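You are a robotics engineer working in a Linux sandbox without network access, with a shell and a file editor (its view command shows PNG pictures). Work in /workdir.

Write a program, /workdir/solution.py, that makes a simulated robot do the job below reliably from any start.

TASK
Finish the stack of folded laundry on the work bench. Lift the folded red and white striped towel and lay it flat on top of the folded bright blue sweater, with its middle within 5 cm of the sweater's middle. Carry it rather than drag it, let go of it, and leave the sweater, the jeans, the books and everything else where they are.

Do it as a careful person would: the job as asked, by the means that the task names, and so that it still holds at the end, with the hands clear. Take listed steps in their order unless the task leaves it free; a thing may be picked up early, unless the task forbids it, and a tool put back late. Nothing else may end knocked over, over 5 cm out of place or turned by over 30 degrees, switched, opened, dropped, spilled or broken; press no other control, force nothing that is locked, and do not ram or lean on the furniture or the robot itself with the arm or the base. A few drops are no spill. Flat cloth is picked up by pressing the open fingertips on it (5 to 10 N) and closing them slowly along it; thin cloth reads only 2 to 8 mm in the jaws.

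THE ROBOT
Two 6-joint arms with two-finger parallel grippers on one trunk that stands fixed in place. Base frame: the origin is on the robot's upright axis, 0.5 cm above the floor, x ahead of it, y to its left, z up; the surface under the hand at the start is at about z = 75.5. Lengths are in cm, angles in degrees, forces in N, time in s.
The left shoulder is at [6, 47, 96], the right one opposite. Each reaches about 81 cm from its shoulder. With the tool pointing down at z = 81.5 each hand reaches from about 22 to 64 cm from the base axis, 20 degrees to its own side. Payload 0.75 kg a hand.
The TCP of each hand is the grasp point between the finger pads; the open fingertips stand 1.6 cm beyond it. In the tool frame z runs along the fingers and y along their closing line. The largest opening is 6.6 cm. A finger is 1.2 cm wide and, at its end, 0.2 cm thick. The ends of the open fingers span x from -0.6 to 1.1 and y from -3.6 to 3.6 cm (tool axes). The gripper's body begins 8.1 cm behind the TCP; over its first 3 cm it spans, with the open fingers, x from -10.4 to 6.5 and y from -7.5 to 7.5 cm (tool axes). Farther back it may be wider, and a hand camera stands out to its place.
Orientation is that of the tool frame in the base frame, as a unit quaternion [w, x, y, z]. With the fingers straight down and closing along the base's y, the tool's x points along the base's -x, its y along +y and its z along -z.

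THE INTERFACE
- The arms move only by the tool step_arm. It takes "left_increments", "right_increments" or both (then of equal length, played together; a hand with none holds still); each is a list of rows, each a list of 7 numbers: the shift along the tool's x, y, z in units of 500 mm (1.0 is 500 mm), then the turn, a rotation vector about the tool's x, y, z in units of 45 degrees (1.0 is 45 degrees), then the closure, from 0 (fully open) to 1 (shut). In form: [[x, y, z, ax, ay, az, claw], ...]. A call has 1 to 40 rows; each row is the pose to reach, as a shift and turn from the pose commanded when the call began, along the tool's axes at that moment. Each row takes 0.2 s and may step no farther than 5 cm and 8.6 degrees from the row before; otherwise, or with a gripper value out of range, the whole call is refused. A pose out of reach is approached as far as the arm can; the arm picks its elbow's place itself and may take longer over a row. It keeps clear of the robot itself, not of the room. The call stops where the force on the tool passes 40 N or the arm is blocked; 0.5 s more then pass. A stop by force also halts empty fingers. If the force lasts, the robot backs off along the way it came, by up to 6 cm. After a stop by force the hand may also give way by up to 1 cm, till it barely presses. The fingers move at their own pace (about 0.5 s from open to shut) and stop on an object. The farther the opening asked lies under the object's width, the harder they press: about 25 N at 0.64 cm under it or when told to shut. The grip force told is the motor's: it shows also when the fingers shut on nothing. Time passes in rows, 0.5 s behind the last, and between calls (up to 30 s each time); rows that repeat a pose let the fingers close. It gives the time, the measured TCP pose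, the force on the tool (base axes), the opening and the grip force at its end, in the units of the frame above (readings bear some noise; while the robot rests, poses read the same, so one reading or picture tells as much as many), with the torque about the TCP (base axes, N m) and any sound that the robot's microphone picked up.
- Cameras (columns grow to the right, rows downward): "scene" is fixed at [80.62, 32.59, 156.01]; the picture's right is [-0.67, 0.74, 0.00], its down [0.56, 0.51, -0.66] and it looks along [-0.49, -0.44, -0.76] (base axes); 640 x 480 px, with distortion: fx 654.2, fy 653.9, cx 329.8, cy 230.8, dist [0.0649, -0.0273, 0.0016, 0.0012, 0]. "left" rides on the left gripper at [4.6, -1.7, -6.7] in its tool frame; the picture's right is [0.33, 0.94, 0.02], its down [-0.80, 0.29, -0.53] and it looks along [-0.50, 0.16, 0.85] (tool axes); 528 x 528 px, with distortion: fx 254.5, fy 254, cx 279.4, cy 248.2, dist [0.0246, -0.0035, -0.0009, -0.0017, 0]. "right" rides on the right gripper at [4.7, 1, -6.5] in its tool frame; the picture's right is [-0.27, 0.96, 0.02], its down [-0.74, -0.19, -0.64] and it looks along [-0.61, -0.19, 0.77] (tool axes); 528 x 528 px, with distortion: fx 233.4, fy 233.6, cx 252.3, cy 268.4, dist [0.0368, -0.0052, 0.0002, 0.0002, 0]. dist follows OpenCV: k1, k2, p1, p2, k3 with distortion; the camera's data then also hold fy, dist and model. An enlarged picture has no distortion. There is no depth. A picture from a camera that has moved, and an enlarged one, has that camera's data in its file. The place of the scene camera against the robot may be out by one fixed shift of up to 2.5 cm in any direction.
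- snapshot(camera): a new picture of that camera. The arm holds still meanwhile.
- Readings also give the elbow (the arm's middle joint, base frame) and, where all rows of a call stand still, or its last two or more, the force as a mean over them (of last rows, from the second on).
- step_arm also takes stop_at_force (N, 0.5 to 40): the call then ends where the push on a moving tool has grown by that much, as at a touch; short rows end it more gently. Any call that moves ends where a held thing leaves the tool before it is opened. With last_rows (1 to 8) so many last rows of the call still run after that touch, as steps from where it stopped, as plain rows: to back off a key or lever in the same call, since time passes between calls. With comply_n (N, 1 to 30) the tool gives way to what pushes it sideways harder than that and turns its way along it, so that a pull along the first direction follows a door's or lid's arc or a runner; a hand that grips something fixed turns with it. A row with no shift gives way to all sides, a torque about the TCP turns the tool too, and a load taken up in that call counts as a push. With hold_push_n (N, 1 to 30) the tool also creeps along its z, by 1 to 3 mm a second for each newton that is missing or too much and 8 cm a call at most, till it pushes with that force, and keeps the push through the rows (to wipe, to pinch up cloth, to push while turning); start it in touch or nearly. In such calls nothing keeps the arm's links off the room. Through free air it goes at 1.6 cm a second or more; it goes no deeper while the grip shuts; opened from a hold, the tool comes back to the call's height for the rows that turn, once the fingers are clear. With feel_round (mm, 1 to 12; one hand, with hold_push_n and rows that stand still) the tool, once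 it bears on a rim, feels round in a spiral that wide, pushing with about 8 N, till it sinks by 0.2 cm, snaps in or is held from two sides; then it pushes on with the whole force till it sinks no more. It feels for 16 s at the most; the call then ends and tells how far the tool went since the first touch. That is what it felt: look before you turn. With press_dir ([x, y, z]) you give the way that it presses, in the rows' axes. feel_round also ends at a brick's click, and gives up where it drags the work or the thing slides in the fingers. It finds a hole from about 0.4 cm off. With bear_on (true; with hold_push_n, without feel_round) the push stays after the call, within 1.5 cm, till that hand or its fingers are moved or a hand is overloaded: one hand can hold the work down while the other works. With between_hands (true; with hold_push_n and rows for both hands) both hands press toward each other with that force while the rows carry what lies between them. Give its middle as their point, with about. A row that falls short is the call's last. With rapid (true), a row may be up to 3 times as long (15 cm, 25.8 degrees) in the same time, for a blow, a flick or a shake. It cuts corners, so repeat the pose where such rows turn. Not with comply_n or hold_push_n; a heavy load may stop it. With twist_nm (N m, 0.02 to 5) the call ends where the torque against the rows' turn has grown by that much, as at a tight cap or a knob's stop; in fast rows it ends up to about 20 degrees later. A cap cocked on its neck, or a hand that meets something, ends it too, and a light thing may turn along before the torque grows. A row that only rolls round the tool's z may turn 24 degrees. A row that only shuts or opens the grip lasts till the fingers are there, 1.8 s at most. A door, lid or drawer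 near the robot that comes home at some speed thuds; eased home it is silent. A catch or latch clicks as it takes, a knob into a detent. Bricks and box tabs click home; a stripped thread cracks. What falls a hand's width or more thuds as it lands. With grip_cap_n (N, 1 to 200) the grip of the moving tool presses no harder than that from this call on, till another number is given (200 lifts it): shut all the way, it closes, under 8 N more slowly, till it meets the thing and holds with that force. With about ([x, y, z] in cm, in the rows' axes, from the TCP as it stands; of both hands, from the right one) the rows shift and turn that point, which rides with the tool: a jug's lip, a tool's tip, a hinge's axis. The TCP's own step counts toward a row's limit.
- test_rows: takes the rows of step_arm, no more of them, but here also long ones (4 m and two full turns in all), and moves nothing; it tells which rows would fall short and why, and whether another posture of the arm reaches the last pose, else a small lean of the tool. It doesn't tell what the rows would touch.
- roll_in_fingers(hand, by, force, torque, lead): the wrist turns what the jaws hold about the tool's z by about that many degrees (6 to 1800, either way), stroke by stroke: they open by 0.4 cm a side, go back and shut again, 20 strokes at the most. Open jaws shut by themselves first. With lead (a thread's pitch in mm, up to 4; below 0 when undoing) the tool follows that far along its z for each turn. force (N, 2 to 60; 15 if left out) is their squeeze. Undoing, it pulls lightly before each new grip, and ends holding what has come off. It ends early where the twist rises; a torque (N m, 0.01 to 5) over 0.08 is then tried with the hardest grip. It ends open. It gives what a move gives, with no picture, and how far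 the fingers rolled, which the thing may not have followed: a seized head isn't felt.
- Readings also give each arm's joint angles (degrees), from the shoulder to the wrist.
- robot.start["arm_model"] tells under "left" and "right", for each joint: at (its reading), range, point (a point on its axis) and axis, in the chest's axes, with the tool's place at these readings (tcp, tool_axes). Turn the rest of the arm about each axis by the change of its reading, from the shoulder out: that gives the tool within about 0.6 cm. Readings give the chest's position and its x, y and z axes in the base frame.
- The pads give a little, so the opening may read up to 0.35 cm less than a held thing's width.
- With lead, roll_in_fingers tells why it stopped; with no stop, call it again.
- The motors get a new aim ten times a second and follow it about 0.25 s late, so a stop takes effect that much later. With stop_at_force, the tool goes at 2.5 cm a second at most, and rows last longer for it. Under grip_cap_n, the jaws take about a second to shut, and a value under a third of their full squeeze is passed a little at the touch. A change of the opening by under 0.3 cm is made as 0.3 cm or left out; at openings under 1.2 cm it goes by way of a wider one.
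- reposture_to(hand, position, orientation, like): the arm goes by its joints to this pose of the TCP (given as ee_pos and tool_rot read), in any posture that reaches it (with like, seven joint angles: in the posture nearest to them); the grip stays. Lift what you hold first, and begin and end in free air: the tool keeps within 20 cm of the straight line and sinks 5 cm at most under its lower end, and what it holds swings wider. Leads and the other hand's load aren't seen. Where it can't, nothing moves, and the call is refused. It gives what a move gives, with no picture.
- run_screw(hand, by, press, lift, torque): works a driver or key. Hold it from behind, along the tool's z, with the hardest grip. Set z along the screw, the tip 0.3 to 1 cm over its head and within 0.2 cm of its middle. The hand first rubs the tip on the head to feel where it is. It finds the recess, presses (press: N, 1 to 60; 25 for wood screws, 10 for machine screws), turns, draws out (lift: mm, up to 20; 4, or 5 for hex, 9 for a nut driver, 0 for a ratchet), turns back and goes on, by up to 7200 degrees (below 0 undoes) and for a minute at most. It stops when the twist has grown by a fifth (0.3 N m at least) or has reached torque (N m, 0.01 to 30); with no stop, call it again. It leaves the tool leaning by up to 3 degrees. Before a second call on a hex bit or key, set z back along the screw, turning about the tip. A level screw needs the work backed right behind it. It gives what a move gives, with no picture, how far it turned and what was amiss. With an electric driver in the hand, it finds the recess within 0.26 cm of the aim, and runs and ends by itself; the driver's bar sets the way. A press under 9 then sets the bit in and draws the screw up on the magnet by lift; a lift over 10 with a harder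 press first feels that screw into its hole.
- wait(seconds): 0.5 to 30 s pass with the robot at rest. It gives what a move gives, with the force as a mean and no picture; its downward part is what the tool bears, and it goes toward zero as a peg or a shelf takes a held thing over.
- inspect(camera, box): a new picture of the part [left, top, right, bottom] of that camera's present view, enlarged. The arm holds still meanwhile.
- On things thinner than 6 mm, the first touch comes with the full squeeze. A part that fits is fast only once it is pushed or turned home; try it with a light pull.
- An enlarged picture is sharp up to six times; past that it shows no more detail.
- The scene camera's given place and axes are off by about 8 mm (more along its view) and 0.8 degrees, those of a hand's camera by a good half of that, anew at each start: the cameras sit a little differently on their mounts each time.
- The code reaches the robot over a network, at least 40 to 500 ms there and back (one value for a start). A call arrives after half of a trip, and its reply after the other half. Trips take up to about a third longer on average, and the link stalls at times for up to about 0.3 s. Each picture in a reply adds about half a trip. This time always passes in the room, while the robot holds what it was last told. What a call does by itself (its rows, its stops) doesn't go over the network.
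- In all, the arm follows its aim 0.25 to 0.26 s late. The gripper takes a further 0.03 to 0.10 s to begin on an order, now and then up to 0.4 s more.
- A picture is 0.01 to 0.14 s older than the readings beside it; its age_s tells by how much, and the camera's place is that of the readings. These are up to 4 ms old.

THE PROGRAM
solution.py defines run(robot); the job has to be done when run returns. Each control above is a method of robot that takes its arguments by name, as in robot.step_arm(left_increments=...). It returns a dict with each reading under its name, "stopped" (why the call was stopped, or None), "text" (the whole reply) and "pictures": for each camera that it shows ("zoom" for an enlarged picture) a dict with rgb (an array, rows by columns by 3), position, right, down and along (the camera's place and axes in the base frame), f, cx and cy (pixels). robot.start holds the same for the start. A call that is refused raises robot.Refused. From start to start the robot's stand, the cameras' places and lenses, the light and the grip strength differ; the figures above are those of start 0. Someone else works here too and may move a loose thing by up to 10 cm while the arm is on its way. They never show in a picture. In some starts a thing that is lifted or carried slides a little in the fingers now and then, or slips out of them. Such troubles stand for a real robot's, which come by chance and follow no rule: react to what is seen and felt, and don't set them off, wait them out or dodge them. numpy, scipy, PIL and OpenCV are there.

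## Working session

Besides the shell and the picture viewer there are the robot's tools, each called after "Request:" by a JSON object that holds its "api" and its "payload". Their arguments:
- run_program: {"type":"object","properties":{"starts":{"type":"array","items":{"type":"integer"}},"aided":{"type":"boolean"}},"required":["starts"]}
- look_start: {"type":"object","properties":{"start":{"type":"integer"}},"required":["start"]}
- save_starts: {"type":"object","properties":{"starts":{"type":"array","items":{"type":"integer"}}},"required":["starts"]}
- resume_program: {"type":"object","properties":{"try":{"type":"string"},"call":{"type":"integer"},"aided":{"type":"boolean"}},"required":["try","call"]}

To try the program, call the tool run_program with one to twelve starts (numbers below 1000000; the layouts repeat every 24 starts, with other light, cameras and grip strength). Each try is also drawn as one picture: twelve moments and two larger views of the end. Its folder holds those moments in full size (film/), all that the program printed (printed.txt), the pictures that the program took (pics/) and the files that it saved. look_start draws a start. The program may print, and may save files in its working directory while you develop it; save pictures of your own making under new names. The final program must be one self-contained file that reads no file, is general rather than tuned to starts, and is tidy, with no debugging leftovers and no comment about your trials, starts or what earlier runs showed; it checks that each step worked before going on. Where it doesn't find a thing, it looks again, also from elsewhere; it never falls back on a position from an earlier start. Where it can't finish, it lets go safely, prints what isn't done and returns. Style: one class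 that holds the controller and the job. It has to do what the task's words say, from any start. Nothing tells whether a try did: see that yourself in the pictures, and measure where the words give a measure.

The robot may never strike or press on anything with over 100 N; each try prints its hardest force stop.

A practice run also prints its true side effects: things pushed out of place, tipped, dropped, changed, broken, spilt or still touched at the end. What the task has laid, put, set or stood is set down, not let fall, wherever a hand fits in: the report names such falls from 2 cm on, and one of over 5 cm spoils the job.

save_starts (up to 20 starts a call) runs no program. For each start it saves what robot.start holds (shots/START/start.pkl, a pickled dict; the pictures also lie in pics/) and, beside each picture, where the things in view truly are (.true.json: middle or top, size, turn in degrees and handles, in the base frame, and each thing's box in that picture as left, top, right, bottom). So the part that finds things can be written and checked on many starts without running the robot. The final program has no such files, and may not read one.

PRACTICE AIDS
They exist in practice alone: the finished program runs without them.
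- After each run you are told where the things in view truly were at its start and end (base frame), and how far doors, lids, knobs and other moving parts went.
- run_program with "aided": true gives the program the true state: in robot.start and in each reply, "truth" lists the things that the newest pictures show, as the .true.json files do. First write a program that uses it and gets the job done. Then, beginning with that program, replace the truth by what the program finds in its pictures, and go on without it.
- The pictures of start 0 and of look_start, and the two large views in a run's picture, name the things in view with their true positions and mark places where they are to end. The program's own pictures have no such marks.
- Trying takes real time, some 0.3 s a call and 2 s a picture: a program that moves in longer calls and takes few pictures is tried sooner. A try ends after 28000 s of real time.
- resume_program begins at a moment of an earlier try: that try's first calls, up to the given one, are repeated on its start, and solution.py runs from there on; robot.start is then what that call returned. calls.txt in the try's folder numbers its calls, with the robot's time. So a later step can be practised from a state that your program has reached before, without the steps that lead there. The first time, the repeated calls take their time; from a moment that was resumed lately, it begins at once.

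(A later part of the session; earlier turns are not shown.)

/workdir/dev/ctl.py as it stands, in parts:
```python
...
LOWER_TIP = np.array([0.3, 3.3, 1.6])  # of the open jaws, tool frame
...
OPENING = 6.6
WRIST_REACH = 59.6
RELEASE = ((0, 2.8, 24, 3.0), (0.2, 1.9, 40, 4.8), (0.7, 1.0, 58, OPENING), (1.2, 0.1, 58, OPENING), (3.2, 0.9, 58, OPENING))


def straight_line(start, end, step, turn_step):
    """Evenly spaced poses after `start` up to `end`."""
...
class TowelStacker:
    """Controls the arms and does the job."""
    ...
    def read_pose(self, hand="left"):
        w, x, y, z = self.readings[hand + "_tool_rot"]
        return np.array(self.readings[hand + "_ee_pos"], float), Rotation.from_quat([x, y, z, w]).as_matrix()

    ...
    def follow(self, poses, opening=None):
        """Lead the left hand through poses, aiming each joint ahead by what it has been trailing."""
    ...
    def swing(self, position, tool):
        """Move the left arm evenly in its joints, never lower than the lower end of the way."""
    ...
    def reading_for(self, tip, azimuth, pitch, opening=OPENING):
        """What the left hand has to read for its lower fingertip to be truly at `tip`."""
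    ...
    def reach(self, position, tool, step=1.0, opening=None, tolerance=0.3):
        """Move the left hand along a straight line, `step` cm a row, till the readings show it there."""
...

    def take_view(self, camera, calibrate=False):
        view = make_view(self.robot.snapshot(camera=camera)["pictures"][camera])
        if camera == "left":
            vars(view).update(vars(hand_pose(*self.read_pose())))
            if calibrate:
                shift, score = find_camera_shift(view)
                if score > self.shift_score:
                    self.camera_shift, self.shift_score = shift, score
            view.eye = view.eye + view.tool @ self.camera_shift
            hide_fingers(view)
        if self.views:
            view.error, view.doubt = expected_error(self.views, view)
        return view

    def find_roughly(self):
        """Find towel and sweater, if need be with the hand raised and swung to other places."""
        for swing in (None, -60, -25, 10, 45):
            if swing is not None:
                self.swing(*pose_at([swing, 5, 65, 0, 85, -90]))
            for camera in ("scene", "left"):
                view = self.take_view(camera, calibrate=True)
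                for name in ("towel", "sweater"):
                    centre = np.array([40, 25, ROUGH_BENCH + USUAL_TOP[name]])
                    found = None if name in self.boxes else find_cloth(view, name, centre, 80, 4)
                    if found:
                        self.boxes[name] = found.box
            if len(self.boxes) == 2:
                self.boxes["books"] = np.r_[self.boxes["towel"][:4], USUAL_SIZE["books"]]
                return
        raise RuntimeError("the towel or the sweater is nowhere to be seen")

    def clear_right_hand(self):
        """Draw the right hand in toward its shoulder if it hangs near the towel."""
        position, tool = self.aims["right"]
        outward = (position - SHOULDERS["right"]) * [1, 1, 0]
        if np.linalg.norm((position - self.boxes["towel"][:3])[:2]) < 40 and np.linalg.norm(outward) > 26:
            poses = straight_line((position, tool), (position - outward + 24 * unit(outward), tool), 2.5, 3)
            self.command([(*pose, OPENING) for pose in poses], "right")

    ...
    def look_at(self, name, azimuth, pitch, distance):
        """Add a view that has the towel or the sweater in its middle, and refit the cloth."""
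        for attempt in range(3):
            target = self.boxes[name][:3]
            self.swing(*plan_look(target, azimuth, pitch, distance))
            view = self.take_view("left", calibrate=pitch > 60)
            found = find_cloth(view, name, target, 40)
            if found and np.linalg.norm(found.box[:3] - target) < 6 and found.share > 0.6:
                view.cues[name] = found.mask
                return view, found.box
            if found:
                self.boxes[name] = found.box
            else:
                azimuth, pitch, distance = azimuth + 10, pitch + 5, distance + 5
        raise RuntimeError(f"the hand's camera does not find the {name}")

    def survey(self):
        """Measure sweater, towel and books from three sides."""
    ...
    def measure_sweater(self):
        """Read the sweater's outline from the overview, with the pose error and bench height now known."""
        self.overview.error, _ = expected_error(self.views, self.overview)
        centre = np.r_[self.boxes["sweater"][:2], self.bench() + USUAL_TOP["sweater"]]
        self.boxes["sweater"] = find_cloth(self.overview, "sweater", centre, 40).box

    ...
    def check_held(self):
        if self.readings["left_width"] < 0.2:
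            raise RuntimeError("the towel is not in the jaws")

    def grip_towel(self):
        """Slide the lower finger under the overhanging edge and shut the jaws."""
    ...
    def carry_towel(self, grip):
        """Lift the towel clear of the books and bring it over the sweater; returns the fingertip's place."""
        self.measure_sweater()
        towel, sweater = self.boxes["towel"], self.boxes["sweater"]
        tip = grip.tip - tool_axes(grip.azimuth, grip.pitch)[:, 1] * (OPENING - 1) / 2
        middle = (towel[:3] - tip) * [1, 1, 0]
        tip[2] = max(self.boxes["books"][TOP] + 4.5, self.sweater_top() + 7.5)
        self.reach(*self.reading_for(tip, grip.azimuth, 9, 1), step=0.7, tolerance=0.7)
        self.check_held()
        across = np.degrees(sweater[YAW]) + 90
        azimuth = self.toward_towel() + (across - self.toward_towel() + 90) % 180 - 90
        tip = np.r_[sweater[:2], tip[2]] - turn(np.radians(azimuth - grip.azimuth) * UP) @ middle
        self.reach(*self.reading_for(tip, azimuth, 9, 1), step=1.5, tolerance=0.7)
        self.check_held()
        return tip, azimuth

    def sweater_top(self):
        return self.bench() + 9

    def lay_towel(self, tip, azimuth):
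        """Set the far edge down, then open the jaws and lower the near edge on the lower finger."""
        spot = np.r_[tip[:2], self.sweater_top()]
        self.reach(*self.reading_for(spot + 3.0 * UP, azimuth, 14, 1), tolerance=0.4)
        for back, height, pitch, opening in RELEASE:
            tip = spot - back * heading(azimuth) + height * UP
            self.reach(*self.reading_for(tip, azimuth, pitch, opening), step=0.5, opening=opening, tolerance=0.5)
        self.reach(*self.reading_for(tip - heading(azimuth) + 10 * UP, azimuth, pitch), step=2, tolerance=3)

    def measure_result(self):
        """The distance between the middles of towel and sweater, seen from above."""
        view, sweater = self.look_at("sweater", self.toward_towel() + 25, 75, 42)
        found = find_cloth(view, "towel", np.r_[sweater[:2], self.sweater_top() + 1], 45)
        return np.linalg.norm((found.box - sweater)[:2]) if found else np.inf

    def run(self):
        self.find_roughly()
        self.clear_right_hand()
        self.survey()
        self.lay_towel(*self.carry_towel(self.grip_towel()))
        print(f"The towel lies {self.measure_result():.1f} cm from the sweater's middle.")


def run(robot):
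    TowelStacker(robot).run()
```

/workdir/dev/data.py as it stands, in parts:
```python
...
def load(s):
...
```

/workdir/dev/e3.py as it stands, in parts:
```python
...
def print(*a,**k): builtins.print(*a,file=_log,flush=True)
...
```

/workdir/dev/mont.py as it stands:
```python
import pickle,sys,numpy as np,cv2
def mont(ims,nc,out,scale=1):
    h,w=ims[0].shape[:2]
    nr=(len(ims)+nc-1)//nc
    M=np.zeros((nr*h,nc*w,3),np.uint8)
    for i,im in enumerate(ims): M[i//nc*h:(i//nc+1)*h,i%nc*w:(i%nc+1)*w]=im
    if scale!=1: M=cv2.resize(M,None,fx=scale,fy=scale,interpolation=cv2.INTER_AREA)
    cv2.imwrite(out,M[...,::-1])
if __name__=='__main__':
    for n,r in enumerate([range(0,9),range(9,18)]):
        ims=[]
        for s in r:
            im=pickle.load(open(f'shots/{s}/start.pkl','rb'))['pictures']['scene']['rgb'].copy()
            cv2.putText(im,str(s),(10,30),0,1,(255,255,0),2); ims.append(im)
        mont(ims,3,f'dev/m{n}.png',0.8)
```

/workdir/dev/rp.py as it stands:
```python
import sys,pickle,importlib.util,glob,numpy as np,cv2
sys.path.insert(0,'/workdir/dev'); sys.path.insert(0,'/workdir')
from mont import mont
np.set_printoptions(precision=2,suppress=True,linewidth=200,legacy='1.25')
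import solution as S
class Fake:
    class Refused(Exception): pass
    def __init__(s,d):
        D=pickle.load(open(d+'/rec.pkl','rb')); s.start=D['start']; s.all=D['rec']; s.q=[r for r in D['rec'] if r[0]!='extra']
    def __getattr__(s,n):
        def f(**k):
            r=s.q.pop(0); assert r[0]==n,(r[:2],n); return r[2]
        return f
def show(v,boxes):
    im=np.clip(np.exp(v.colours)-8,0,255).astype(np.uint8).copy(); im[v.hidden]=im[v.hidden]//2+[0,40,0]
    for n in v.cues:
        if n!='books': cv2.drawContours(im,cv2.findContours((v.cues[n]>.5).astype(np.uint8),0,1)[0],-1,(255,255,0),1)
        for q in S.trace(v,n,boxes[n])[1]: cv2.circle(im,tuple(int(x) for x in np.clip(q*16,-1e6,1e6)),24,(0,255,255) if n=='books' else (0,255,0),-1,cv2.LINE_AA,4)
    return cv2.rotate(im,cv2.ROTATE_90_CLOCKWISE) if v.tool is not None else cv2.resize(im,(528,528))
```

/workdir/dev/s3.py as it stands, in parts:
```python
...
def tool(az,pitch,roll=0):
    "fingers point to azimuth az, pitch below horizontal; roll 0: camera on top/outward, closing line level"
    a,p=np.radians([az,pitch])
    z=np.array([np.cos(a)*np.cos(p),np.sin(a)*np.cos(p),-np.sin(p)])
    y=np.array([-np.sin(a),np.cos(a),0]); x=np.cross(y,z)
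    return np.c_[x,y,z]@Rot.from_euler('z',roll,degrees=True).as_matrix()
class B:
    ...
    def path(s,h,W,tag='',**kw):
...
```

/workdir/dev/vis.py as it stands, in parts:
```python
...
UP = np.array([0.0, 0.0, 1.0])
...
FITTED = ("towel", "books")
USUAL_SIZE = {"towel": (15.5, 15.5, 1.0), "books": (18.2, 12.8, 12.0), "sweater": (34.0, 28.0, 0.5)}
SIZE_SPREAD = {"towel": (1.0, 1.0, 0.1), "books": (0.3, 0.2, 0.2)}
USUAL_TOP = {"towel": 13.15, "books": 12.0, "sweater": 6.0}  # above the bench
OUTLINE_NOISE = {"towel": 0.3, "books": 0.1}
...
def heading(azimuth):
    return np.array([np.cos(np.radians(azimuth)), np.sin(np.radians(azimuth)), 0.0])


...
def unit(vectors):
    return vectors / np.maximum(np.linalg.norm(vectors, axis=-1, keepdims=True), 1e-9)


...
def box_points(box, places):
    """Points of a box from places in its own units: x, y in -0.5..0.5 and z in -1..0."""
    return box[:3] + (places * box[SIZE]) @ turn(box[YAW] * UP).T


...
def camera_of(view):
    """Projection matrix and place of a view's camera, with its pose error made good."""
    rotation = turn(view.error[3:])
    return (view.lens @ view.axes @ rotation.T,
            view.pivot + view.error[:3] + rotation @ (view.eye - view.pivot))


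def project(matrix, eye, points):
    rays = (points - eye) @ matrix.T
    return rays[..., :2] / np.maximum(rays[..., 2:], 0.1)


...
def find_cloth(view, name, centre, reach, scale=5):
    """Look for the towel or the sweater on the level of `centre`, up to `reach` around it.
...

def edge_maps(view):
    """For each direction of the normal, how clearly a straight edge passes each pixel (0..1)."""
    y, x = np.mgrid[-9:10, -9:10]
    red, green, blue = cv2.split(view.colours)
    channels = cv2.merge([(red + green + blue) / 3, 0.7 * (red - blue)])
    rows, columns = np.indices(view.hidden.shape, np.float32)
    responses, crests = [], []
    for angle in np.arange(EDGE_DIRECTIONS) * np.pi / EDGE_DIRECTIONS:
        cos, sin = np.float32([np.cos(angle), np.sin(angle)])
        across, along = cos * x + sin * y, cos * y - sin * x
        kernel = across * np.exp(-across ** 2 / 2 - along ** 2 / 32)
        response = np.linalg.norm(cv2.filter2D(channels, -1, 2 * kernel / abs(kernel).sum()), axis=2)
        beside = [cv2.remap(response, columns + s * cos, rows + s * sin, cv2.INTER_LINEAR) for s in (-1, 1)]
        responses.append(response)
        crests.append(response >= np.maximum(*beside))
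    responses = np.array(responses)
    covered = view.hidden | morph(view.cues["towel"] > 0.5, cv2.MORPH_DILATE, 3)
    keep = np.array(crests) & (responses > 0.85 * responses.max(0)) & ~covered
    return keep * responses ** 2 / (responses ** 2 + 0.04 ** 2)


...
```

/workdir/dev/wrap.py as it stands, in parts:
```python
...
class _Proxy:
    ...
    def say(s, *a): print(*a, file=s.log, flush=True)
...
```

Request:
{"api": "run_program", "payload": {"starts": [7,9,34,38,39,40,41,42], "aided": true}}

```text
start 7: the program ran to its end; ended at 53 s after 40 calls; force stops 0; side effects: none; picture: runs/012_start7/film.png
truly, at the start (base frame, cm): folded tea towel middle [54.7, -22.9, 89.6], turned 119.0 degrees; folded sweater middle [50.8, 5.9, 82.8], turned -84.0 degrees; folded jeans middle [51.2, 2.0, 78.4], turned -84.0 degrees; recipe card middle [40.2, -56.4, 76.9], turned -89.0 degrees; book middle [53.9, -23.3, 87.3], turned -173.0 degrees; book middle [53.9, -23.3, 84.3], turned 7.0 degrees; left bench drawer middle [45.2, 32.0, 65.3], slid to 0.0 (shut 0.0, open 32.0); book middle [53.9, -23.3, 81.3], turned -173.0 degrees; book middle [53.9, -23.3, 78.3], turned 7.0 degrees
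truly, at the end (base frame, cm): folded tea towel middle [48.7, 4.2, 86.5], turned 96.0 degrees; folded sweater middle [50.8, 5.9, 82.8], turned -84.0 degrees; recipe card middle [40.2, -56.4, 76.9], turned -89.0 degrees; folded jeans middle [51.2, 2.0, 78.4], turned -84.0 degrees
truly, parts that move: left bench drawer slides from 0 (shut) to 320 (open) mm: 0 at the start, 0 to 0 on the way, 0 at the end; right bench drawer slides from 0 (shut) to 320 (open) mm: 0 at the start, 0 to 0 on the way, 0 at the end; eject key slides from 0 (shut) to 8 (open) mm: -0 at the start, -0 to -0 on the way, -0 at the end; disc player play key slides from 0 (shut) to 2 (open) mm: -0 at the start, -0 to -0 on the way, -0 at the end; disc player open catch slides from 0 (shut) to 6 (open) mm: -0 at the start, -0 to -0 on the way, -0 at the end; disc player skip key slides from 0 (shut) to 2 (open) mm: -0 at the start, -0 to -0 on the way, -0 at the end
The towel lies 1.4 cm from the sweater's middle.

start 9: the program ran to its end; ended at 64 s after 40 calls; force stops 0; side effects: none; picture: runs/012_start9/film.png
truly, at the start (base frame, cm): folded tea towel middle [44.4, -11.5, 88.0], turned -154.0 degrees; folded sweater middle [44.4, 18.5, 81.2], turned -87.0 degrees; book middle [45.4, -10.6, 85.7], turned -164.0 degrees; book middle [45.4, -10.6, 82.7], turned 16.0 degrees; book middle [45.4, -10.6, 79.7], turned -164.0 degrees; book middle [45.4, -10.6, 76.7], turned 16.0 degrees; folded jeans middle [44.6, 14.5, 76.8], turned -87.0 degrees; recipe card middle [42.2, -36.0, 75.3], turned -130.0 degrees; cassette middle [55.3, -28.7, 75.7], turned -147.0 degrees; rubber stamp middle [63.3, -5.0, 79.1], turned -42.0 degrees; recipe card middle [30.2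, -43.1, 75.3], turned -81.0 degrees; disc player play key middle [67.1, -30.1, 79.3], slid to -0.0 (shut 0.0, open 0.2)
truly, at the end (base frame, cm): folded tea towel middle [42.5, 17.0, 84.9], turned -153.0 degrees; folded sweater middle [44.4, 18.5, 81.2], turned -87.0 degrees; recipe card middle [30.2, -43.1, 75.3], turned -81.0 degrees; book middle [45.4, -10.6, 85.7], turned -164.0 degrees; recipe card middle [42.2, -36.0, 75.3], turned -130.0 degrees; book middle [45.4, -10.6, 82.7], turned 16.0 degrees; book middle [45.4, -10.6, 79.7], turned -164.0 degrees; folded jeans middle [44.6, 14.5, 76.8], turned -87.0 degrees; book middle [45.4, -10.6, 76.7], turned 16.0 degrees; cassette middle [55.3, -28.7, 75.7], turned -147.0 degrees
truly, parts that move: disc player play key slides from 0 (shut) to 2 (open) mm: -0 at the start, -0 to -0 on the way, -0 at the end; disc player open catch slides from 0 (shut) to 6 (open) mm: -0 at the start, -0 to -0 on the way, -0 at the end; disc player skip key slides from 0 (shut) to 2 (open) mm: -0 at the start, -0 to -0 on the way, -0 at the end
The towel lies 1.5 cm from the sweater's middle.

start 34: the program ran to its end; ended at 53 s after 40 calls; force stops 0; side effects: none; picture: runs/012_start34/film.png
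truly, at the start (base frame, cm): folded tea towel middle [47.9, -4.3, 88.4], turned -75.0 degrees; folded sweater middle [45.1, 24.3, 81.6], turned -83.0 degrees; book middle [48.4, -5.4, 86.1], turned -171.0 degrees; book middle [48.4, -5.4, 83.1], turned 9.0 degrees; book middle [48.4, -5.4, 80.1], turned -171.0 degrees; book middle [48.4, -5.4, 77.1], turned 9.0 degrees; recipe card middle [47.0, -29.7, 75.7], turned -105.0 degrees; folded jeans middle [45.6, 20.4, 77.1], turned -83.0 degrees; recipe card middle [37.0, -34.6, 75.7], turned -97.0 degrees; right bench drawer middle [46.2, -10.3, 64.1], slid to 0.0 (shut 0.0, open 32.0); cassette middle [61.7, -24.6, 76.0], turned -107.0 degrees; disc player play key middle [71.4, -22.3, 79.7], slid to -0.0 (shut 0.0, open 0.2)
truly, at the end (base frame, cm): folded tea towel middle [43.6, 21.9, 85.2], turned -64.0 degrees; folded sweater middle [45.1, 24.3, 81.6], turned -83.0 degrees; recipe card middle [37.0, -34.6, 75.7], turned -97.0 degrees; recipe card middle [47.0, -29.7, 75.7], turned -105.0 degrees; book middle [48.4, -5.4, 86.1], turned -171.0 degrees; book middle [48.4, -5.4, 83.1], turned 9.0 degrees; folded jeans middle [45.6, 20.4, 77.1], turned -83.0 degrees; book middle [48.4, -5.4, 80.1], turned -171.0 degrees; book middle [48.4, -5.4, 77.1], turned 9.0 degrees
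truly, parts that move: right bench drawer slides from 0 (shut) to 320 (open) mm: 0 at the start, 0 to 0 on the way, 0 at the end; disc player play key slides from 0 (shut) to 2 (open) mm: -0 at the start, -0 to -0 on the way, -0 at the end; disc player open catch slides from 0 (shut) to 6 (open) mm: -0 at the start, -0 to -0 on the way, -0 at the end; disc player skip key slides from 0 (shut) to 2 (open) mm: -0 at the start, -0 to -0 on the way, -0 at the end
The towel lies 2.3 cm from the sweater's middle.

start 38: the program ran to its end; ended at 51 s after 40 calls; force stops 0; side effects: none; picture: runs/012_start38/film.png
truly, at the start (base frame, cm): folded tea towel middle [54.2, -5.7, 89.5], turned -134.0 degrees; folded sweater middle [51.6, 19.9, 82.6], turned -84.0 degrees; fabric mist bottle middle [59.8, -73.1, 119.8], turned -94.0 degrees; spray trigger middle [67.1, -84.0, 107.1], turned to -0.0 degrees (shut 0.0, open 20.0); crease spray bottle middle [67.4, -88.3, 97.4], turned -98.0 degrees; eject key middle [70.2, -65.1, 91.1], slid to -0.0 (shut 0.0, open 0.8); bandage roll middle [62.7, -94.6, 90.6], turned -82.0 degrees; spray head middle [67.5, -87.7, 100.0], turned -98.0 degrees; radio volume dial middle [73.8, -64.8, 103.3], turned to 0.0 degrees (shut 0.0, open 270.0); boxed cassette middle [69.1, -76.9, 118.4], turned -174.0 degrees; sanitiser spray bottle middle [68.1, -95.1, 97.3], turned -104.0 degrees; boxed cassette middle [70.8, -76.6, 118.4], turned -174.0 degrees; spray trigger middle [59.5, -76.4, 128.2], turned to -0.0 degrees (shut 0.0, open 20.0); radio cassette player middle [77.8, -72.4, 99.6], turned -84.0 degrees; cassette tray middle [77.4, -68.6, 92.7], slid to 0.03 (shut 0.0, open 8.6); spray head middle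 [59.7, -74.1, 122.0], turned -94.0 degrees
truly, at the end (base frame, cm): folded tea towel middle [49.0, 22.3, 86.3], turned -129.0 degrees; folded sweater middle [51.6, 19.9, 82.6], turned -84.0 degrees; fabric mist bottle middle [59.8, -73.1, 119.8], turned -94.0 degrees; spray trigger middle [67.1, -84.0, 107.1], turned to -0.0 degrees (shut 0.0, open 20.0); crease spray bottle middle [67.4, -88.3, 97.4], turned -98.0 degrees; eject key middle [70.2, -65.1, 91.1], slid to -0.0 (shut 0.0, open 0.8); bandage roll middle [62.7, -94.6, 90.6], turned -82.0 degrees; spray head middle [67.5, -87.7, 100.0], turned -98.0 degrees; radio volume dial middle [73.8, -64.8, 103.3], turned to 0.0 degrees (shut 0.0, open 270.0); boxed cassette middle [69.1, -76.9, 118.4], turned -174.0 degrees; sanitiser spray bottle middle [68.1, -95.1, 97.3], turned -104.0 degrees; boxed cassette middle [70.8, -76.6, 118.4], turned -174.0 degrees; spray trigger middle [59.5, -76.4, 128.2], turned to -0.0 degrees (shut 0.0, open 20.0); radio cassette player middle [77.8, -72.4, 99.6], turned -84.0 degrees; cassette tray middle [77.4, -68.6, 92.7], slid to 0.03 (shut 0.0, open 8.6); spray head middle [59.7, -74.1, 122.0], turned -94.0 degrees
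truly, parts that move: spray trigger turns from 0 (shut) to 20 (open) degrees: -0 at the start, -0 to -0 on the way, -0 at the end; eject key slides from 0 (shut) to 8 (open) mm: -0 at the start, -0 to -0 on the way, -0 at the end; radio volume dial turns from 0 (shut) to 270 (open) degrees: 0 at the start, 0 to 0 on the way, 0 at the end; spray trigger turns from 0 (shut) to 20 (open) degrees: -0 at the start, -0 to -0 on the way, -0 at the end; cassette tray slides from 0 (shut) to 86 (open) mm: 0.3 at the start, 0.3 to 0.3 on the way, 0.3 at the end; spray trigger turns from 0 (shut) to 20 (open) degrees: -0 at the start, -0 to -0 on the way, -0 at the end; radio rewind key slides from 0 (shut) to 2 (open) mm: -0 at the start, -0 to -0 on the way, -0 at the end; right bench drawer slides from 0 (shut) to 320 (open) mm: 0 at the start, 0 to 0 on the way, 0 at the end
The towel lies 2.5 cm from the sweater's middle.

start 39: the program crashed; ended at 59 s after 43 calls; force stops 0; side effects: none; picture: runs/012_start39/film.png
truly, at the start (base frame, cm): folded tea towel middle [51.7, -7.1, 89.5], turned 123.0 degrees; folded sweater middle [49.9, 19.2, 82.6], turned -84.0 degrees; folded jeans middle [50.4, 15.2, 78.2], turned -84.0 degrees; book middle [52.9, -7.7, 87.1], turned 8.0 degrees; book middle [52.9, -7.7, 84.1], turned 6.0 degrees; book middle [52.9, -7.7, 81.1], turned -174.0 degrees; book middle [52.9, -7.7, 78.1], turned 6.0 degrees; recipe card middle [40.4, -36.4, 76.8], turned -52.0 degrees
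truly, at the end (base frame, cm): folded tea towel middle [48.2, 20.4, 86.3], turned 135.0 degrees; folded sweater middle [49.9, 19.2, 82.6], turned -84.0 degrees; folded jeans middle [50.4, 15.2, 78.2], turned -84.0 degrees; recipe card middle [40.4, -36.4, 76.8], turned -52.0 degrees; book middle [52.9, -7.7, 87.1], turned 8.0 degrees
truly, parts that move: right bench drawer slides from 0 (shut) to 320 (open) mm: 0 at the start, 0 to 0 on the way, 0 at the end; disc player play key slides from 0 (shut) to 2 (open) mm: -0 at the start, -0 to -0 on the way, -0 at the end; disc player open catch slides from 0 (shut) to 6 (open) mm: -0 at the start, -0 to -0 on the way, -0 at the end; disc player lid turns from 0 (shut) to 100 (open) degrees: 0.1 at the start, 0.1 to 0.1 on the way, 0.1 at the end; left bench drawer slides from 0 (shut) to 320 (open) mm: 0 at the start, 0 to 0 on the way, 0 at the end
Traceback (most recent call last):
  File "solution.py", line 792, in run
    try: job.run()
         ~~~~~~~^^
  File "solution.py", line 754, in run
    print(f"The towel lies {self.measure_result():.1f} cm from the sweater's middle.")
                            ~~~~~~~~~~~~~~~~~~~^^
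  File "solution.py", line 745, in measure_result
    view, sweater = self.look_at("sweater", self.toward_towel() + 25, 75, 42)
                    ~~~~~~~~~~~~^^^^^^^^^^^^^^^^^^^^^^^^^^^^^^^^^^^^^^^^^^^^^
  File "solution.py", line 642, in look_at
    raise RuntimeError(f"the hand's camera does not find the {name}")
RuntimeError: the hand's camera does not find the sweater

start 40: the program ran to its end; ended at 52 s after 39 calls; force stops 0; side effects: none; picture: runs/012_start40/film.png
truly, at the start (base frame, cm): folded tea towel middle [48.8, -8.9, 89.6], turned -7.0 degrees; folded sweater middle [51.1, 21.0, 82.7], turned -96.0 degrees; spray head middle [45.0, -87.7, 100.1], turned -110.0 degrees; spray trigger middle [45.3, -83.9, 107.2], turned to -0.0 degrees (shut 0.0, open 20.0); spray head middle [44.9, -94.4, 100.1], turned -116.0 degrees; spray trigger middle [46.8, -93.3, 106.9], turned to -0.0 degrees (shut 0.0, open 20.0); fabric mist bottle middle [40.3, -71.8, 119.9], turned -106.0 degrees; boxed cassette middle [46.8, -77.3, 118.6], turned 174.0 degrees; boxed cassette middle [48.6, -77.3, 118.6], turned 174.0 degrees; crease spray bottle middle [44.7, -88.2, 97.5], turned -110.0 degrees; boxed cassette middle [50.4, -77.4, 118.6], turned 174.0 degrees; sanitiser spray bottle middle [44.0, -95.0, 97.4], turned -116.0 degrees; bandage roll middle [38.8, -93.4, 90.6], turned -94.0 degrees; wooden tape rack middle [54.1, -78.4, 126.5], turned -96.0 degrees; metal button middle [37.2, -100.8, 88.8], turned -96.0 degrees; anti-static spray can middle [47.0, -99.6, 91.7], turned -75.0 degrees
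truly, at the end (base frame, cm): folded tea towel middle [49.7, 19.8, 86.4], turned -14.0 degrees; folded sweater middle [51.1, 21.0, 82.7], turned -96.0 degrees; spray head middle [45.0, -87.7, 100.1], turned -110.0 degrees; spray trigger middle [45.3, -83.9, 107.2], turned to -0.0 degrees (shut 0.0, open 20.0); spray head middle [44.9, -94.4, 100.1], turned -116.0 degrees; spray trigger middle [46.8, -93.3, 106.9], turned to -0.0 degrees (shut 0.0, open 20.0); fabric mist bottle middle [40.3, -71.8, 119.9], turned -106.0 degrees; boxed cassette middle [46.8, -77.3, 118.6], turned 174.0 degrees; boxed cassette middle [48.6, -77.3, 118.6], turned 174.0 degrees; crease spray bottle middle [44.7, -88.2, 97.5], turned -110.0 degrees; boxed cassette middle [50.4, -77.4, 118.6], turned 174.0 degrees; sanitiser spray bottle middle [44.0, -95.0, 97.4], turned -116.0 degrees; bandage roll middle [38.8, -93.4, 90.6], turned -94.0 degrees; wooden tape rack middle [54.1, -78.4, 126.5], turned -96.0 degrees; metal button middle [37.2, -100.8, 88.8], turned -96.0 degrees; anti-static spray can middle [47.0, -99.6, 91.7], turned -75.0 degrees
truly, parts that move: spray trigger turns from 0 (shut) to 20 (open) degrees: -0 at the start, -0 to -0 on the way, -0 at the end; spray trigger turns from 0 (shut) to 20 (open) degrees: -0 at the start, -0 to -0 on the way, -0 at the end
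The towel lies 1.5 cm from the sweater's middle.

start 41: the program ran to its end; ended at 58 s after 40 calls; force stops 0; side effects: none; picture: runs/012_start41/film.png
truly, at the start (base frame, cm): folded tea towel middle [46.5, -6.5, 88.1], turned -94.0 degrees; folded sweater middle [46.8, 21.3, 81.3], turned -89.0 degrees; book middle [46.3, -7.2, 85.8], turned -168.0 degrees; book middle [46.3, -7.2, 82.8], turned 12.0 degrees; book middle [46.3, -7.2, 79.8], turned -168.0 degrees; book middle [46.3, -7.2, 76.8], turned 12.0 degrees; recipe card middle [39.7, -32.3, 75.4], turned -84.0 degrees; folded jeans middle [46.9, 17.2, 76.9], turned -89.0 degrees; cassette middle [58.4, -25.8, 75.8], turned -68.0 degrees; recipe card middle [31.3, -41.2, 75.4], turned -97.0 degrees; rubber stamp middle [71.9, -8.0, 79.2], turned -53.0 degrees; disc player play key middle [68.3, -27.8, 79.4], slid to -0.0 (shut 0.0, open 0.2)
truly, at the end (base frame, cm): folded tea towel middle [44.8, 21.0, 84.9], turned -89.0 degrees; folded sweater middle [46.8, 21.2, 81.3], turned -89.0 degrees; recipe card middle [31.3, -41.2, 75.4], turned -97.0 degrees; recipe card middle [39.7, -32.3, 75.4], turned -84.0 degrees; book middle [46.3, -7.2, 85.8], turned -168.0 degrees; book middle [46.3, -7.2, 82.8], turned 12.0 degrees; book middle [46.3, -7.2, 79.8], turned -168.0 degrees; folded jeans middle [46.9, 17.2, 76.9], turned -89.0 degrees; book middle [46.3, -7.2, 76.8], turned 12.0 degrees; cassette middle [55.1, -42.6, 75.8], turned -81.0 degrees; cassette middle [58.4, -25.8, 75.8], turned -68.0 degrees; right bench drawer middle [44.4, -13.3, 63.8], slid to 0.0 (shut 0.0, open 32.0)
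truly, parts that move: disc player play key slides from 0 (shut) to 2 (open) mm: -0 at the start, -0 to -0 on the way, -0 at the end; disc player open catch slides from 0 (shut) to 6 (open) mm: -0 at the start, -0 to -0 on the way, -0 at the end; disc player skip key slides from 0 (shut) to 2 (open) mm: -0 at the start, -0 to -0 on the way, -0 at the end; right bench drawer slides from 0 (shut) to 320 (open) mm: 0 at the start, 0 to 0 on the way, 0 at the end
The towel lies 0.5 cm from the sweater's middle.

start 42: the program ran to its end; ended at 55 s after 41 calls; force stops 0; side effects: none; picture: runs/012_start42/film.png
truly, at the start (base frame, cm): folded tea towel middle [48.8, -9.0, 89.3], turned 13.0 degrees; folded sweater middle [48.3, 17.2, 82.4], turned -88.0 degrees; folded jeans middle [48.4, 13.2, 78.0], turned -88.0 degrees; fabric mist bottle middle [49.9, -76.2, 119.6], turned -98.0 degrees; crease spray bottle middle [56.4, -91.9, 97.3], turned -102.0 degrees; bandage roll middle [51.3, -97.9, 90.3], turned -86.0 degrees; spray head middle [56.6, -91.3, 99.8], turned -102.0 degrees; eject key middle [60.9, -68.9, 90.9], slid to -0.0 (shut 0.0, open 0.8); boxed cassette middle [57.0, -80.8, 118.4], turned -178.0 degrees; boxed cassette middle [58.7, -80.7, 118.4], turned -178.0 degrees; radio rewind key middle [63.5, -69.6, 97.5], slid to -0.0 (shut 0.0, open 0.2); sanitiser spray bottle middle [56.7, -98.7, 97.1], turned -108.0 degrees; book middle [49.1, -9.8, 87.0], turned -178.0 degrees; radio volume dial middle [64.5, -68.9, 103.2], turned to 0.0 degrees (shut 0.0, open 270.0); boxed cassette middle [60.5, -80.5, 118.4], turned -178.0 degrees; book middle [49.1, -9.8, 84.0], turned 2.0 degrees
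truly, at the end (base frame, cm): folded tea towel middle [47.3, 14.8, 86.2], turned 19.0 degrees; folded sweater middle [48.3, 17.1, 82.4], turned -88.0 degrees; fabric mist bottle middle [49.9, -76.2, 119.6], turned -98.0 degrees; crease spray bottle middle [56.4, -91.9, 97.3], turned -102.0 degrees; bandage roll middle [51.3, -97.9, 90.3], turned -86.0 degrees; spray head middle [56.6, -91.3, 99.8], turned -102.0 degrees; eject key middle [60.9, -68.9, 90.9], slid to -0.0 (shut 0.0, open 0.8); boxed cassette middle [57.0, -80.8, 118.4], turned -178.0 degrees; boxed cassette middle [58.7, -80.7, 118.4], turned -178.0 degrees; radio rewind key middle [63.5, -69.6, 97.5], slid to -0.0 (shut 0.0, open 0.2); sanitiser spray bottle middle [56.7, -98.7, 97.1], turned -108.0 degrees; radio volume dial middle [64.5, -68.9, 103.2], turned to 0.0 degrees (shut 0.0, open 270.0); boxed cassette middle [60.5, -80.5, 118.4], turned -178.0 degrees; folded jeans middle [48.4, 13.2, 78.0], turned -88.0 degrees; book middle [49.0, -9.8, 87.0], turned -178.0 degrees; radio cassette player middle [67.9, -76.7, 99.4], turned -88.0 degrees
truly, parts that move: eject key slides from 0 (shut) to 8 (open) mm: -0 at the start, -0 to -0 on the way, -0 at the end; radio rewind key slides from 0 (shut) to 2 (open) mm: -0 at the start, -0 to -0 on the way, -0 at the end; radio volume dial turns from 0 (shut) to 270 (open) degrees: 0 at the start, 0 to 0 on the way, 0 at the end
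The towel lies 2.5 cm from the sweater's middle.
```

```bash
cd /workdir
cat > dev/su.py <<'E'
import sys,pickle,re,numpy as np
np.set_printoptions(precision=1,suppress=True,linewidth=220,legacy='1.25')
def get(o,k):
    for t in o.get('truth') or []:
        if k in t['name'] and 'fold' in t['name']: return t
for d in sys.argv[1:]:
    D=pickle.load(open(d+'/rec.pkl','rb')); L=open(d+'/log.txt').read()
    S=np.array(get(D['start'],'sweater')['centre'])
    g=re.search(r"GRIP (\{.*\})",L); g=eval(g.group(1)) if g else {}
    c=re.search(r"CARRY.*\)\) \[(.*)\]",L); c=np.array(c.group(1).split(),float) if c else np.zeros(3)
    w=re.search(r"shut_jaws.* w ([\d.]+)",L)
    print(d[5:],{k:g.get(k) for k in ('azimuth','pitch','offset','depth')},'w',w and w.group(1),'sweater err',(c[:3]-S)[:2])
    print('   ',' '.join(f"{np.array(t['centre'])-S-[0,0,3.7]}{t.get('tilt')}" for r in D['rec'] if r[0]=='extra' and r[1]!='grip' and 'left' in r[2]['pictures'] for t in [get(r[2],'towel')] if t))
E
python dev/su.py runs/012_*
cat > dev/sw.py <<'E'
import sys; sys.path.insert(0,'dev')
from rp import *
from multiprocessing import Pool
def one(d):
    F=Fake(d); j=S.TowelStacker(F)
    try: j.find_roughly(); j.clear_right_hand(); j.survey(); j.grip_towel(); j.measure_sweater()
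    except Exception as e: print(d,repr(e)); return
    t=[t for t in F.start['truth'] if 'sweater' in t['name']][0]
    for v in j.views: v.cues.pop('books',None)
    pickle.dump(dict(over=j.overview,views=j.views,boxes=j.boxes,truth=t,start=F.start,last=F.all[-1][2],shift=j.camera_shift),open('dev/sw_'+d[5:]+'.pkl','wb'))
Pool(4).map(one,sys.argv[1:])
E
python dev/sw.py runs/012_*; nproc
cat > dev/sw2.py <<'E'
import sys; sys.path.insert(0,'dev')
from rp import *
ims=[]
for f in sorted(glob.glob('dev/sw_*.pkl')):
    D=pickle.load(open(f,'rb')); v=D['over']; t=D['truth']; b=D['boxes']['sweater']
    im=np.clip(np.exp(v.colours)-8,0,255).astype(np.uint8).copy()
    fo=S.find_cloth(v,'sweater',b[:3],40)
    cv2.drawContours(im,cv2.findContours((fo.mask>.5).astype(np.uint8),0,1)[0],-1,(255,255,0),1)
    tb=np.r_[t['centre'][:2],b[2],np.radians(t['yaw']),t['size']]
    P=S.project(*S.camera_of(v),S.box_points(tb,np.array([[.5,.5,0],[.5,-.5,0],[-.5,-.5,0],[-.5,.5,0]])))
    cv2.polylines(im,[P.round().astype(np.int32)],True,(0,255,0),1); ims.append(im)
    print(f,S.camera_of(v)[1]-t['centre'],b[:3]-t['centre'],round(fo.share,2))
mont(ims,4,'dev/v.png',.7)
E
python dev/sw2.py
```

```text
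012_start34 {'azimuth': -96.48, 'pitch': 22, 'offset': 0.0, 'depth': 1.8} w 1.25 sweater err [-1.4 -0.1]
    [-1.6 -2.   7. ]7 [-1.8 -2.   1.7]12 [-1.7 -2.1  1.9]15 [-1.7 -2.2  1.7]13 [-1.6 -2.6  1.4]10 [-1.5 -2.5  0.4]3 [-1.5 -2.4 -0.1]0 [-1.5 -2.4 -0.1]0
012_start38 {'azimuth': -88.54, 'pitch': 22, 'offset': 0.0, 'depth': 1.8} w 1.22 sweater err [-1.3  1.2]
    [-2.3 -1.2  6.9]9 [-2.5 -1.2  1.7]12 [-2.4 -1.3  1.8]11 [-2.2 -1.7  1.8]11 [-2.4 -2.   1.2]7 [-2.3 -1.7  0.7]4 [-2.5  0.4  1. ]6 [-2.6  2.4  0. ]0
012_start39 {'azimuth': -97.29, 'pitch': 22, 'offset': 0.0, 'depth': 1.8} w 1.29 sweater err [-2.3 -0.1]
    [-1.7 -1.8  5.9]10 [-1.5 -1.8  1.5]10 [-1.6 -2.   1.8]10 [-1.5 -2.4  1.7]9 [-1.5 -2.9  1.2]7 [-1.6 -2.7  0.5]3 [-1.6 -1.   1. ]5 [-1.7  1.2  0. ]0
012_start40 {'azimuth': -87.49, 'pitch': 22, 'offset': -3.25, 'depth': 0.48} w 1.1 sweater err [-0.8  0.5]
    [-1.3 -0.8  6.4]6 [-1.4 -0.9  1.6]12 [-1.5 -1.1  1.7]13 [-1.5 -1.1  1.2]9 [-1.4 -1.3  0.6]4 [-1.4 -1.2  0. ]0 [-1.4 -1.2  0. ]0 [-1.4 -1.2  0. ]0
012_start41 {'azimuth': -94.45, 'pitch': 22, 'offset': 0.0, 'depth': 1.8} w 1.15 sweater err [-2.   0.4]
    [-1.6 -1.6  7. ]8 [-2.  -1.5  1.7]12 [-1.9 -1.4  1.8]14 [-1.9 -1.6  1.5]11 [-1.9 -1.9  1. ]8 [-2.  -1.2  0.5]4 [-2.  -0.3  0.3]3 [-2.  -0.3 -0.1]0
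012_start42 {'azimuth': -98.04, 'pitch': 22, 'offset': 0.0, 'depth': 1.8} w 1.29 sweater err [-1.9 -0.8]
    [-1.  -1.8  6.5]9 [-1.1 -1.9  1.7]11 [-1.  -2.   1.7]12 [-1.  -2.3  1.6]11 [-1.1 -2.5  1. ]7 [-1.  -2.4  0.2]1 [-1.  -2.4  0.1]0 [-1.  -2.4  0.1]0
012_start7 {'azimuth': -61.01, 'pitch': 15, 'offset': 2.0, 'depth': 1.06} w 1.09 sweater err [-1.   1.1]
    [-2.1 -1.5  6.2]14 [-2.1 -1.6  1.3]13 [-2.  -1.7  1.5]13 [-2.1 -1.8  1.1]9 [-2.1 -1.7  0. ]0 [-2.1 -1.7  0. ]0 [-2.1 -1.7  0. ]0 [-2.1 -1.7  0. ]0
012_start9 {'azimuth': -89.72, 'pitch': 22, 'offset': 2.75, 'depth': 0.83} w 1.18 sweater err [-2.8 -0. ]
    [-1.9 -1.   6.5]6 [-1.8 -1.2  1.5]11 [-1.8 -1.1  1.8]11 [-1.8 -1.3  1.2]8 [-1.8 -1.6  0.7]5 [-1.9 -1.5  0. ]0 [-1.9 -1.5  0. ]0 [-1.9 -1.5  0. ]0
2
dev/sw_012_start34.pkl [-15.74  -2.74  39.63] [-1.41 -0.13  0.23] 0.9
dev/sw_012_start38.pkl [-18.13  -3.32  38.53] [-1.3   1.16  0.09] 0.89
dev/sw_012_start39.pkl [-15.16  -5.61  39.06] [-2.28 -0.12 -0.2 ] 0.92
dev/sw_012_start40.pkl [-16.55  -1.71  37.91] [-0.76  0.47  0.03] 0.91
dev/sw_012_start41.pkl [-14.56  -0.16  39.01] [-2.04  0.45  0.23] 0.88
dev/sw_012_start42.pkl [-15.58  -1.75  39.58] [-1.95 -0.85 -0.19] 0.91
dev/sw_012_start7.pkl [-17.51   2.04  36.24] [-1.05  1.13  0.07] 0.9
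dev/sw_012_start9.pkl [-15.4    1.25  39.81] [-2.8  -0.03 -0.27] 0.89
```

View /workdir/dev/v.png

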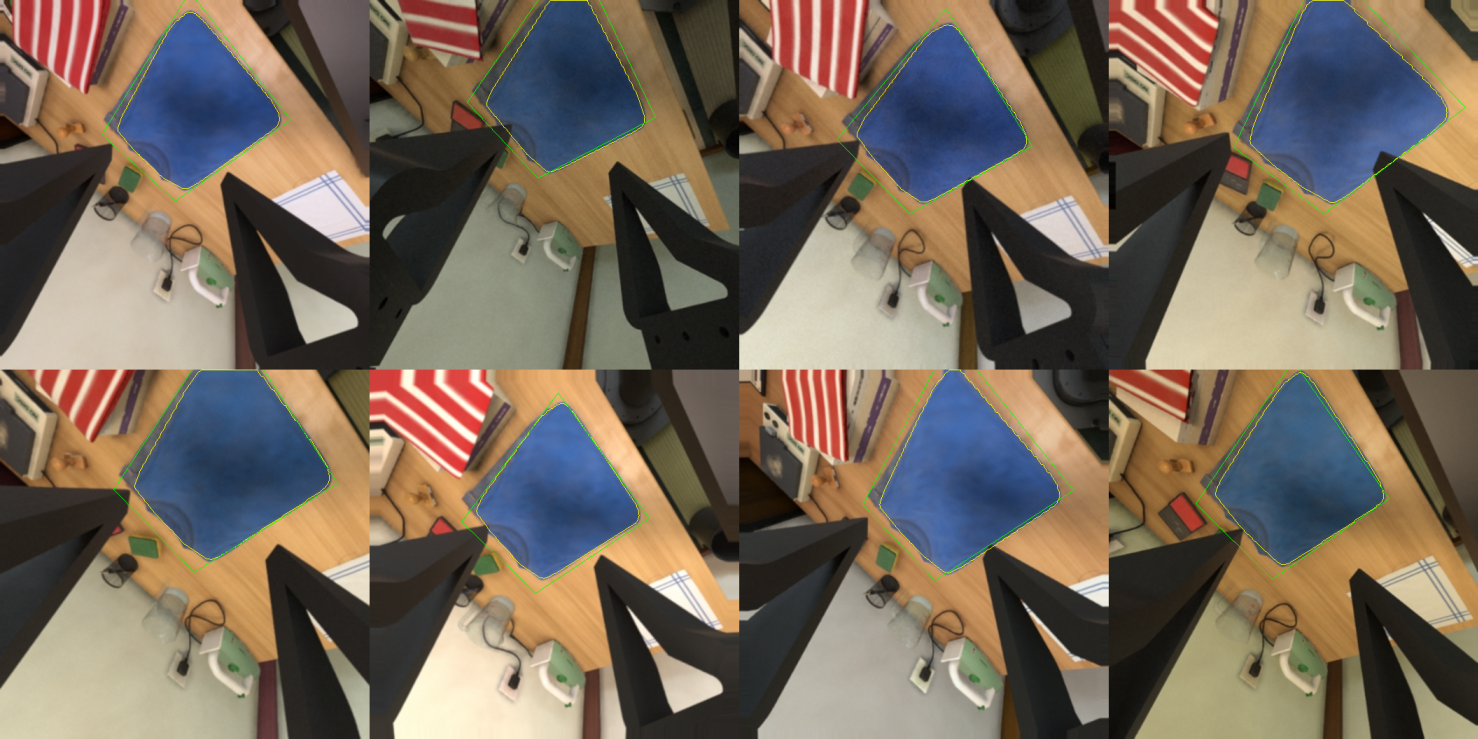

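```bash
cd /workdir && cat > dev/ex2.py <<'E'
import sys; sys.path.insert(0,'dev')
from rp import *
ims=[];ims2=[]
for d in sys.argv[1:]:
    D=pickle.load(open(d+'/rec.pkl','rb')); sh=pickle.load(open('dev/sw_'+d[5:]+'.pkl','rb'))['shift']
    idx=[i for i,r in enumerate(D['rec']) if r[0]=='extra' and r[1]=='lay']
    for i,L in zip(idx[-3:-1],(ims,ims2)):
        class R: 
            start=D['rec'][i-1][2]
            def snapshot(s,camera): return D['rec'][i][2]
        j=S.TowelStacker(R()); j.camera_shift=sh; v=j.take_view('left')
        p=S.project(v.lens@v.axes,v.eye,v.pivot+v.tool@S.LOWER_TIP).round().astype(int)
        im=np.clip(np.exp(v.colours)*1.5-8,0,255).astype(np.uint8).copy()
        cv2.drawContours(im,cv2.findContours(v.hidden.astype(np.uint8),1,1)[0],-1,(0,255,0),1)
        cv2.circle(im,tuple(int(x) for x in p),16,(255,255,0),1)
        L.append(im[p[1]-60:p[1]+60,p[0]-60:p[0]+60])
mont(ims+ims2,8,'dev/v.png',1.5)
E
python dev/ex2.py runs/012_*; python - <<'E'
import sys; sys.path.insert(0,'/workdir/dev')
from rp import *
D=pickle.load(open('/workdir/runs/012_start39/rec.pkl','rb'))
mont([r[2]['pictures']['left']['rgb'] for r in D['rec'] if r[0]=='snapshot' and 'measure_result' in r[1]],3,'/workdir/dev/v2.png',.7)
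E
```

```text
(no output)
```

View /workdir/dev/v.png

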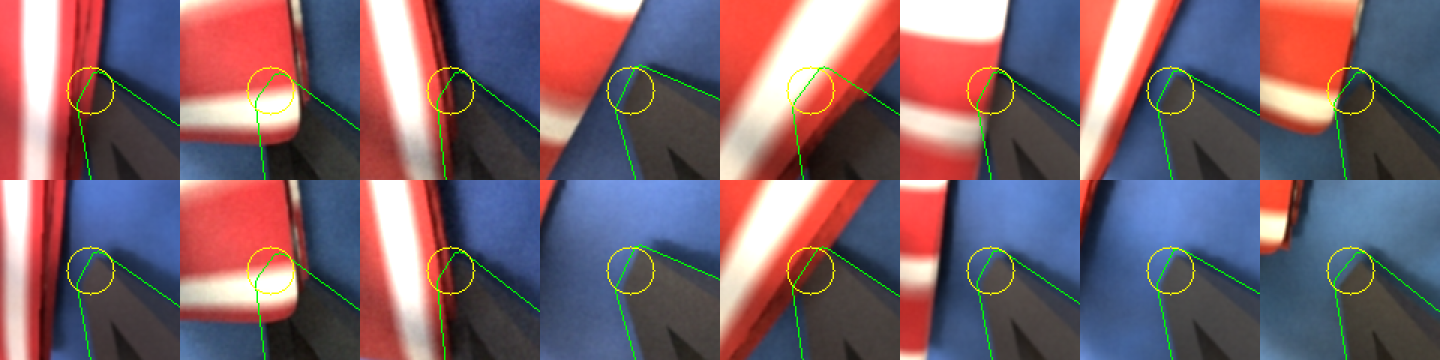

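View /workdir/dev/v2.png

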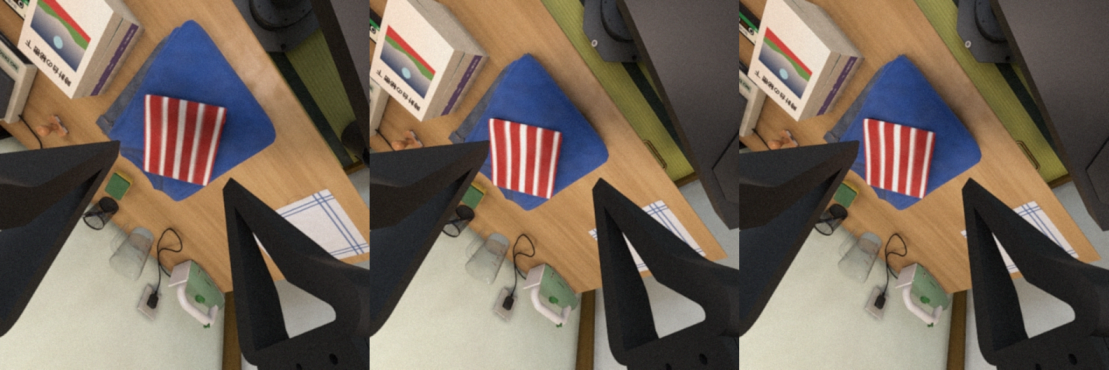

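```bash
cd /workdir && python - <<'E'
v=open('dev/vis.py').read()
v=v.replace('"sweater": (34.0, 28.0, 0.5)}','"sweater": (36.0, 30.0, 0.5)}').replace('"sweater": 6.0}','"sweater": 2.0}')
v=v.replace('''def edge_maps(view):''','''def fingertip_is_clear(view):
    """Whether only the sweater shows around the lower fingertip."""
    column, row = project(view.lens @ view.axes, view.eye, view.pivot + view.tool @ LOWER_TIP)
    rows, columns = np.indices(view.hidden.shape)
    red, _, blue = view.colours[(np.hypot(rows - row, columns - column) < 16) & ~view.hidden].T
    return np.mean(blue - red > 0.1) > 0.7


def edge_maps(view):''')
open('dev/vis.py','w').write(v)
s=open('dev/ctl.py').read()
s=s.replace('def take_view(self, camera, calibrate=False):','def take_view(self, camera):').replace('            if calibrate:\n','            if view.tool[2, 2] < -0.9:\n').replace(', calibrate=True)',')').replace(', calibrate=pitch > 60)',')')
s=s.replace('''RELEASE = ((0, 2.8, 24, 3.0), (0.2, 1.9, 40, 4.8), (0.7, 1.0, 58, OPENING), (1.2, 0.1, 58, OPENING), (3.2, 0.9, 58, OPENING))
''','')
s=s.replace("middle = (towel[:3] - tip) * [1, 1, 0]","middle = (towel[:3] - tip) * [1, 1, 0] + 1.4 * heading(grip.azimuth)")
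a=s.index('    def lay_towel')
s=s[:a]+'''    def lay_towel(self, tip, azimuth):
        """Set the far edge down, then open the jaws and lower the near edge on the lower finger."""
        def move(back, height, pitch=58, opening=OPENING):
            place = np.r_[tip[:2], self.sweater_top() + height] - back * heading(azimuth)
            self.reach(*self.reading_for(place, azimuth, pitch, opening), step=0.6, opening=opening, tolerance=0.5)

        move(0, 3.4, 14, 0)
        self.check_held()
        move(0, 2.6, 24, 3.0)
        move(0.2, 1.6, 40, 4.8)
        move(0.7, 0.7)
        for height in (-0.3, -1.0, -1.6):
            move(1.2, height)
            move(2.6, height + 0.2)
            if fingertip_is_clear(self.take_view("left")):
                break
        move(3.4, 2)
        move(4, 8)

    def back_off(self):
        """Open the jaws and draw the hand back and up."""
        position, tool = self.read_pose()
        position = position - 5 * unit(tool[:, 2] * [1, 1, 0])
        self.follow([self.read_pose()] * 4, OPENING)
        for rise in (0, 8):
            self.follow(straight_line(self.read_pose(), (position + rise * UP, tool), 1, 3))

    def measure_result(self):
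        """The distance between the middles of towel and sweater, seen from above."""
        sweater = self.boxes["sweater"]
        self.swing(self.overview.pivot, self.overview.tool)
        found = find_cloth(self.take_view("left"), "towel", np.r_[sweater[:2], self.sweater_top() + 1], 45)
        return np.linalg.norm((found.box - sweater)[:2]) if found else np.inf

    def run(self):
        for _ in range(3):
            self.views, self.boxes = [], {}
            try:
                self.find_roughly()
                self.clear_right_hand()
                self.survey()
                self.lay_towel(*self.carry_towel(self.grip_towel()))
                print(f"The towel lies {self.measure_result():.1f} cm from the sweater's middle.")
                return
            except (RuntimeError, self.robot.Refused) as trouble:
                print(f"Trouble: {trouble}.")
                self.back_off()


def run(robot):
    TowelStacker(robot).run()
'''
open('dev/ctl.py','w').write(s)
w=open('dev/wrap.py').read()
w=w.replace("    try: job.run()","""    global fingertip_is_clear
    _f = fingertip_is_clear
    def fingertip_is_clear(v): r = _f(v); p.say('CLEAR', r); return r
    try: job.run()""")
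open('dev/wrap.py','w').write(w)
E
cat dev/vis.py dev/ctl.py dev/wrap.py > solution.py && python -c "import solution"
```

```text
(no output)
```

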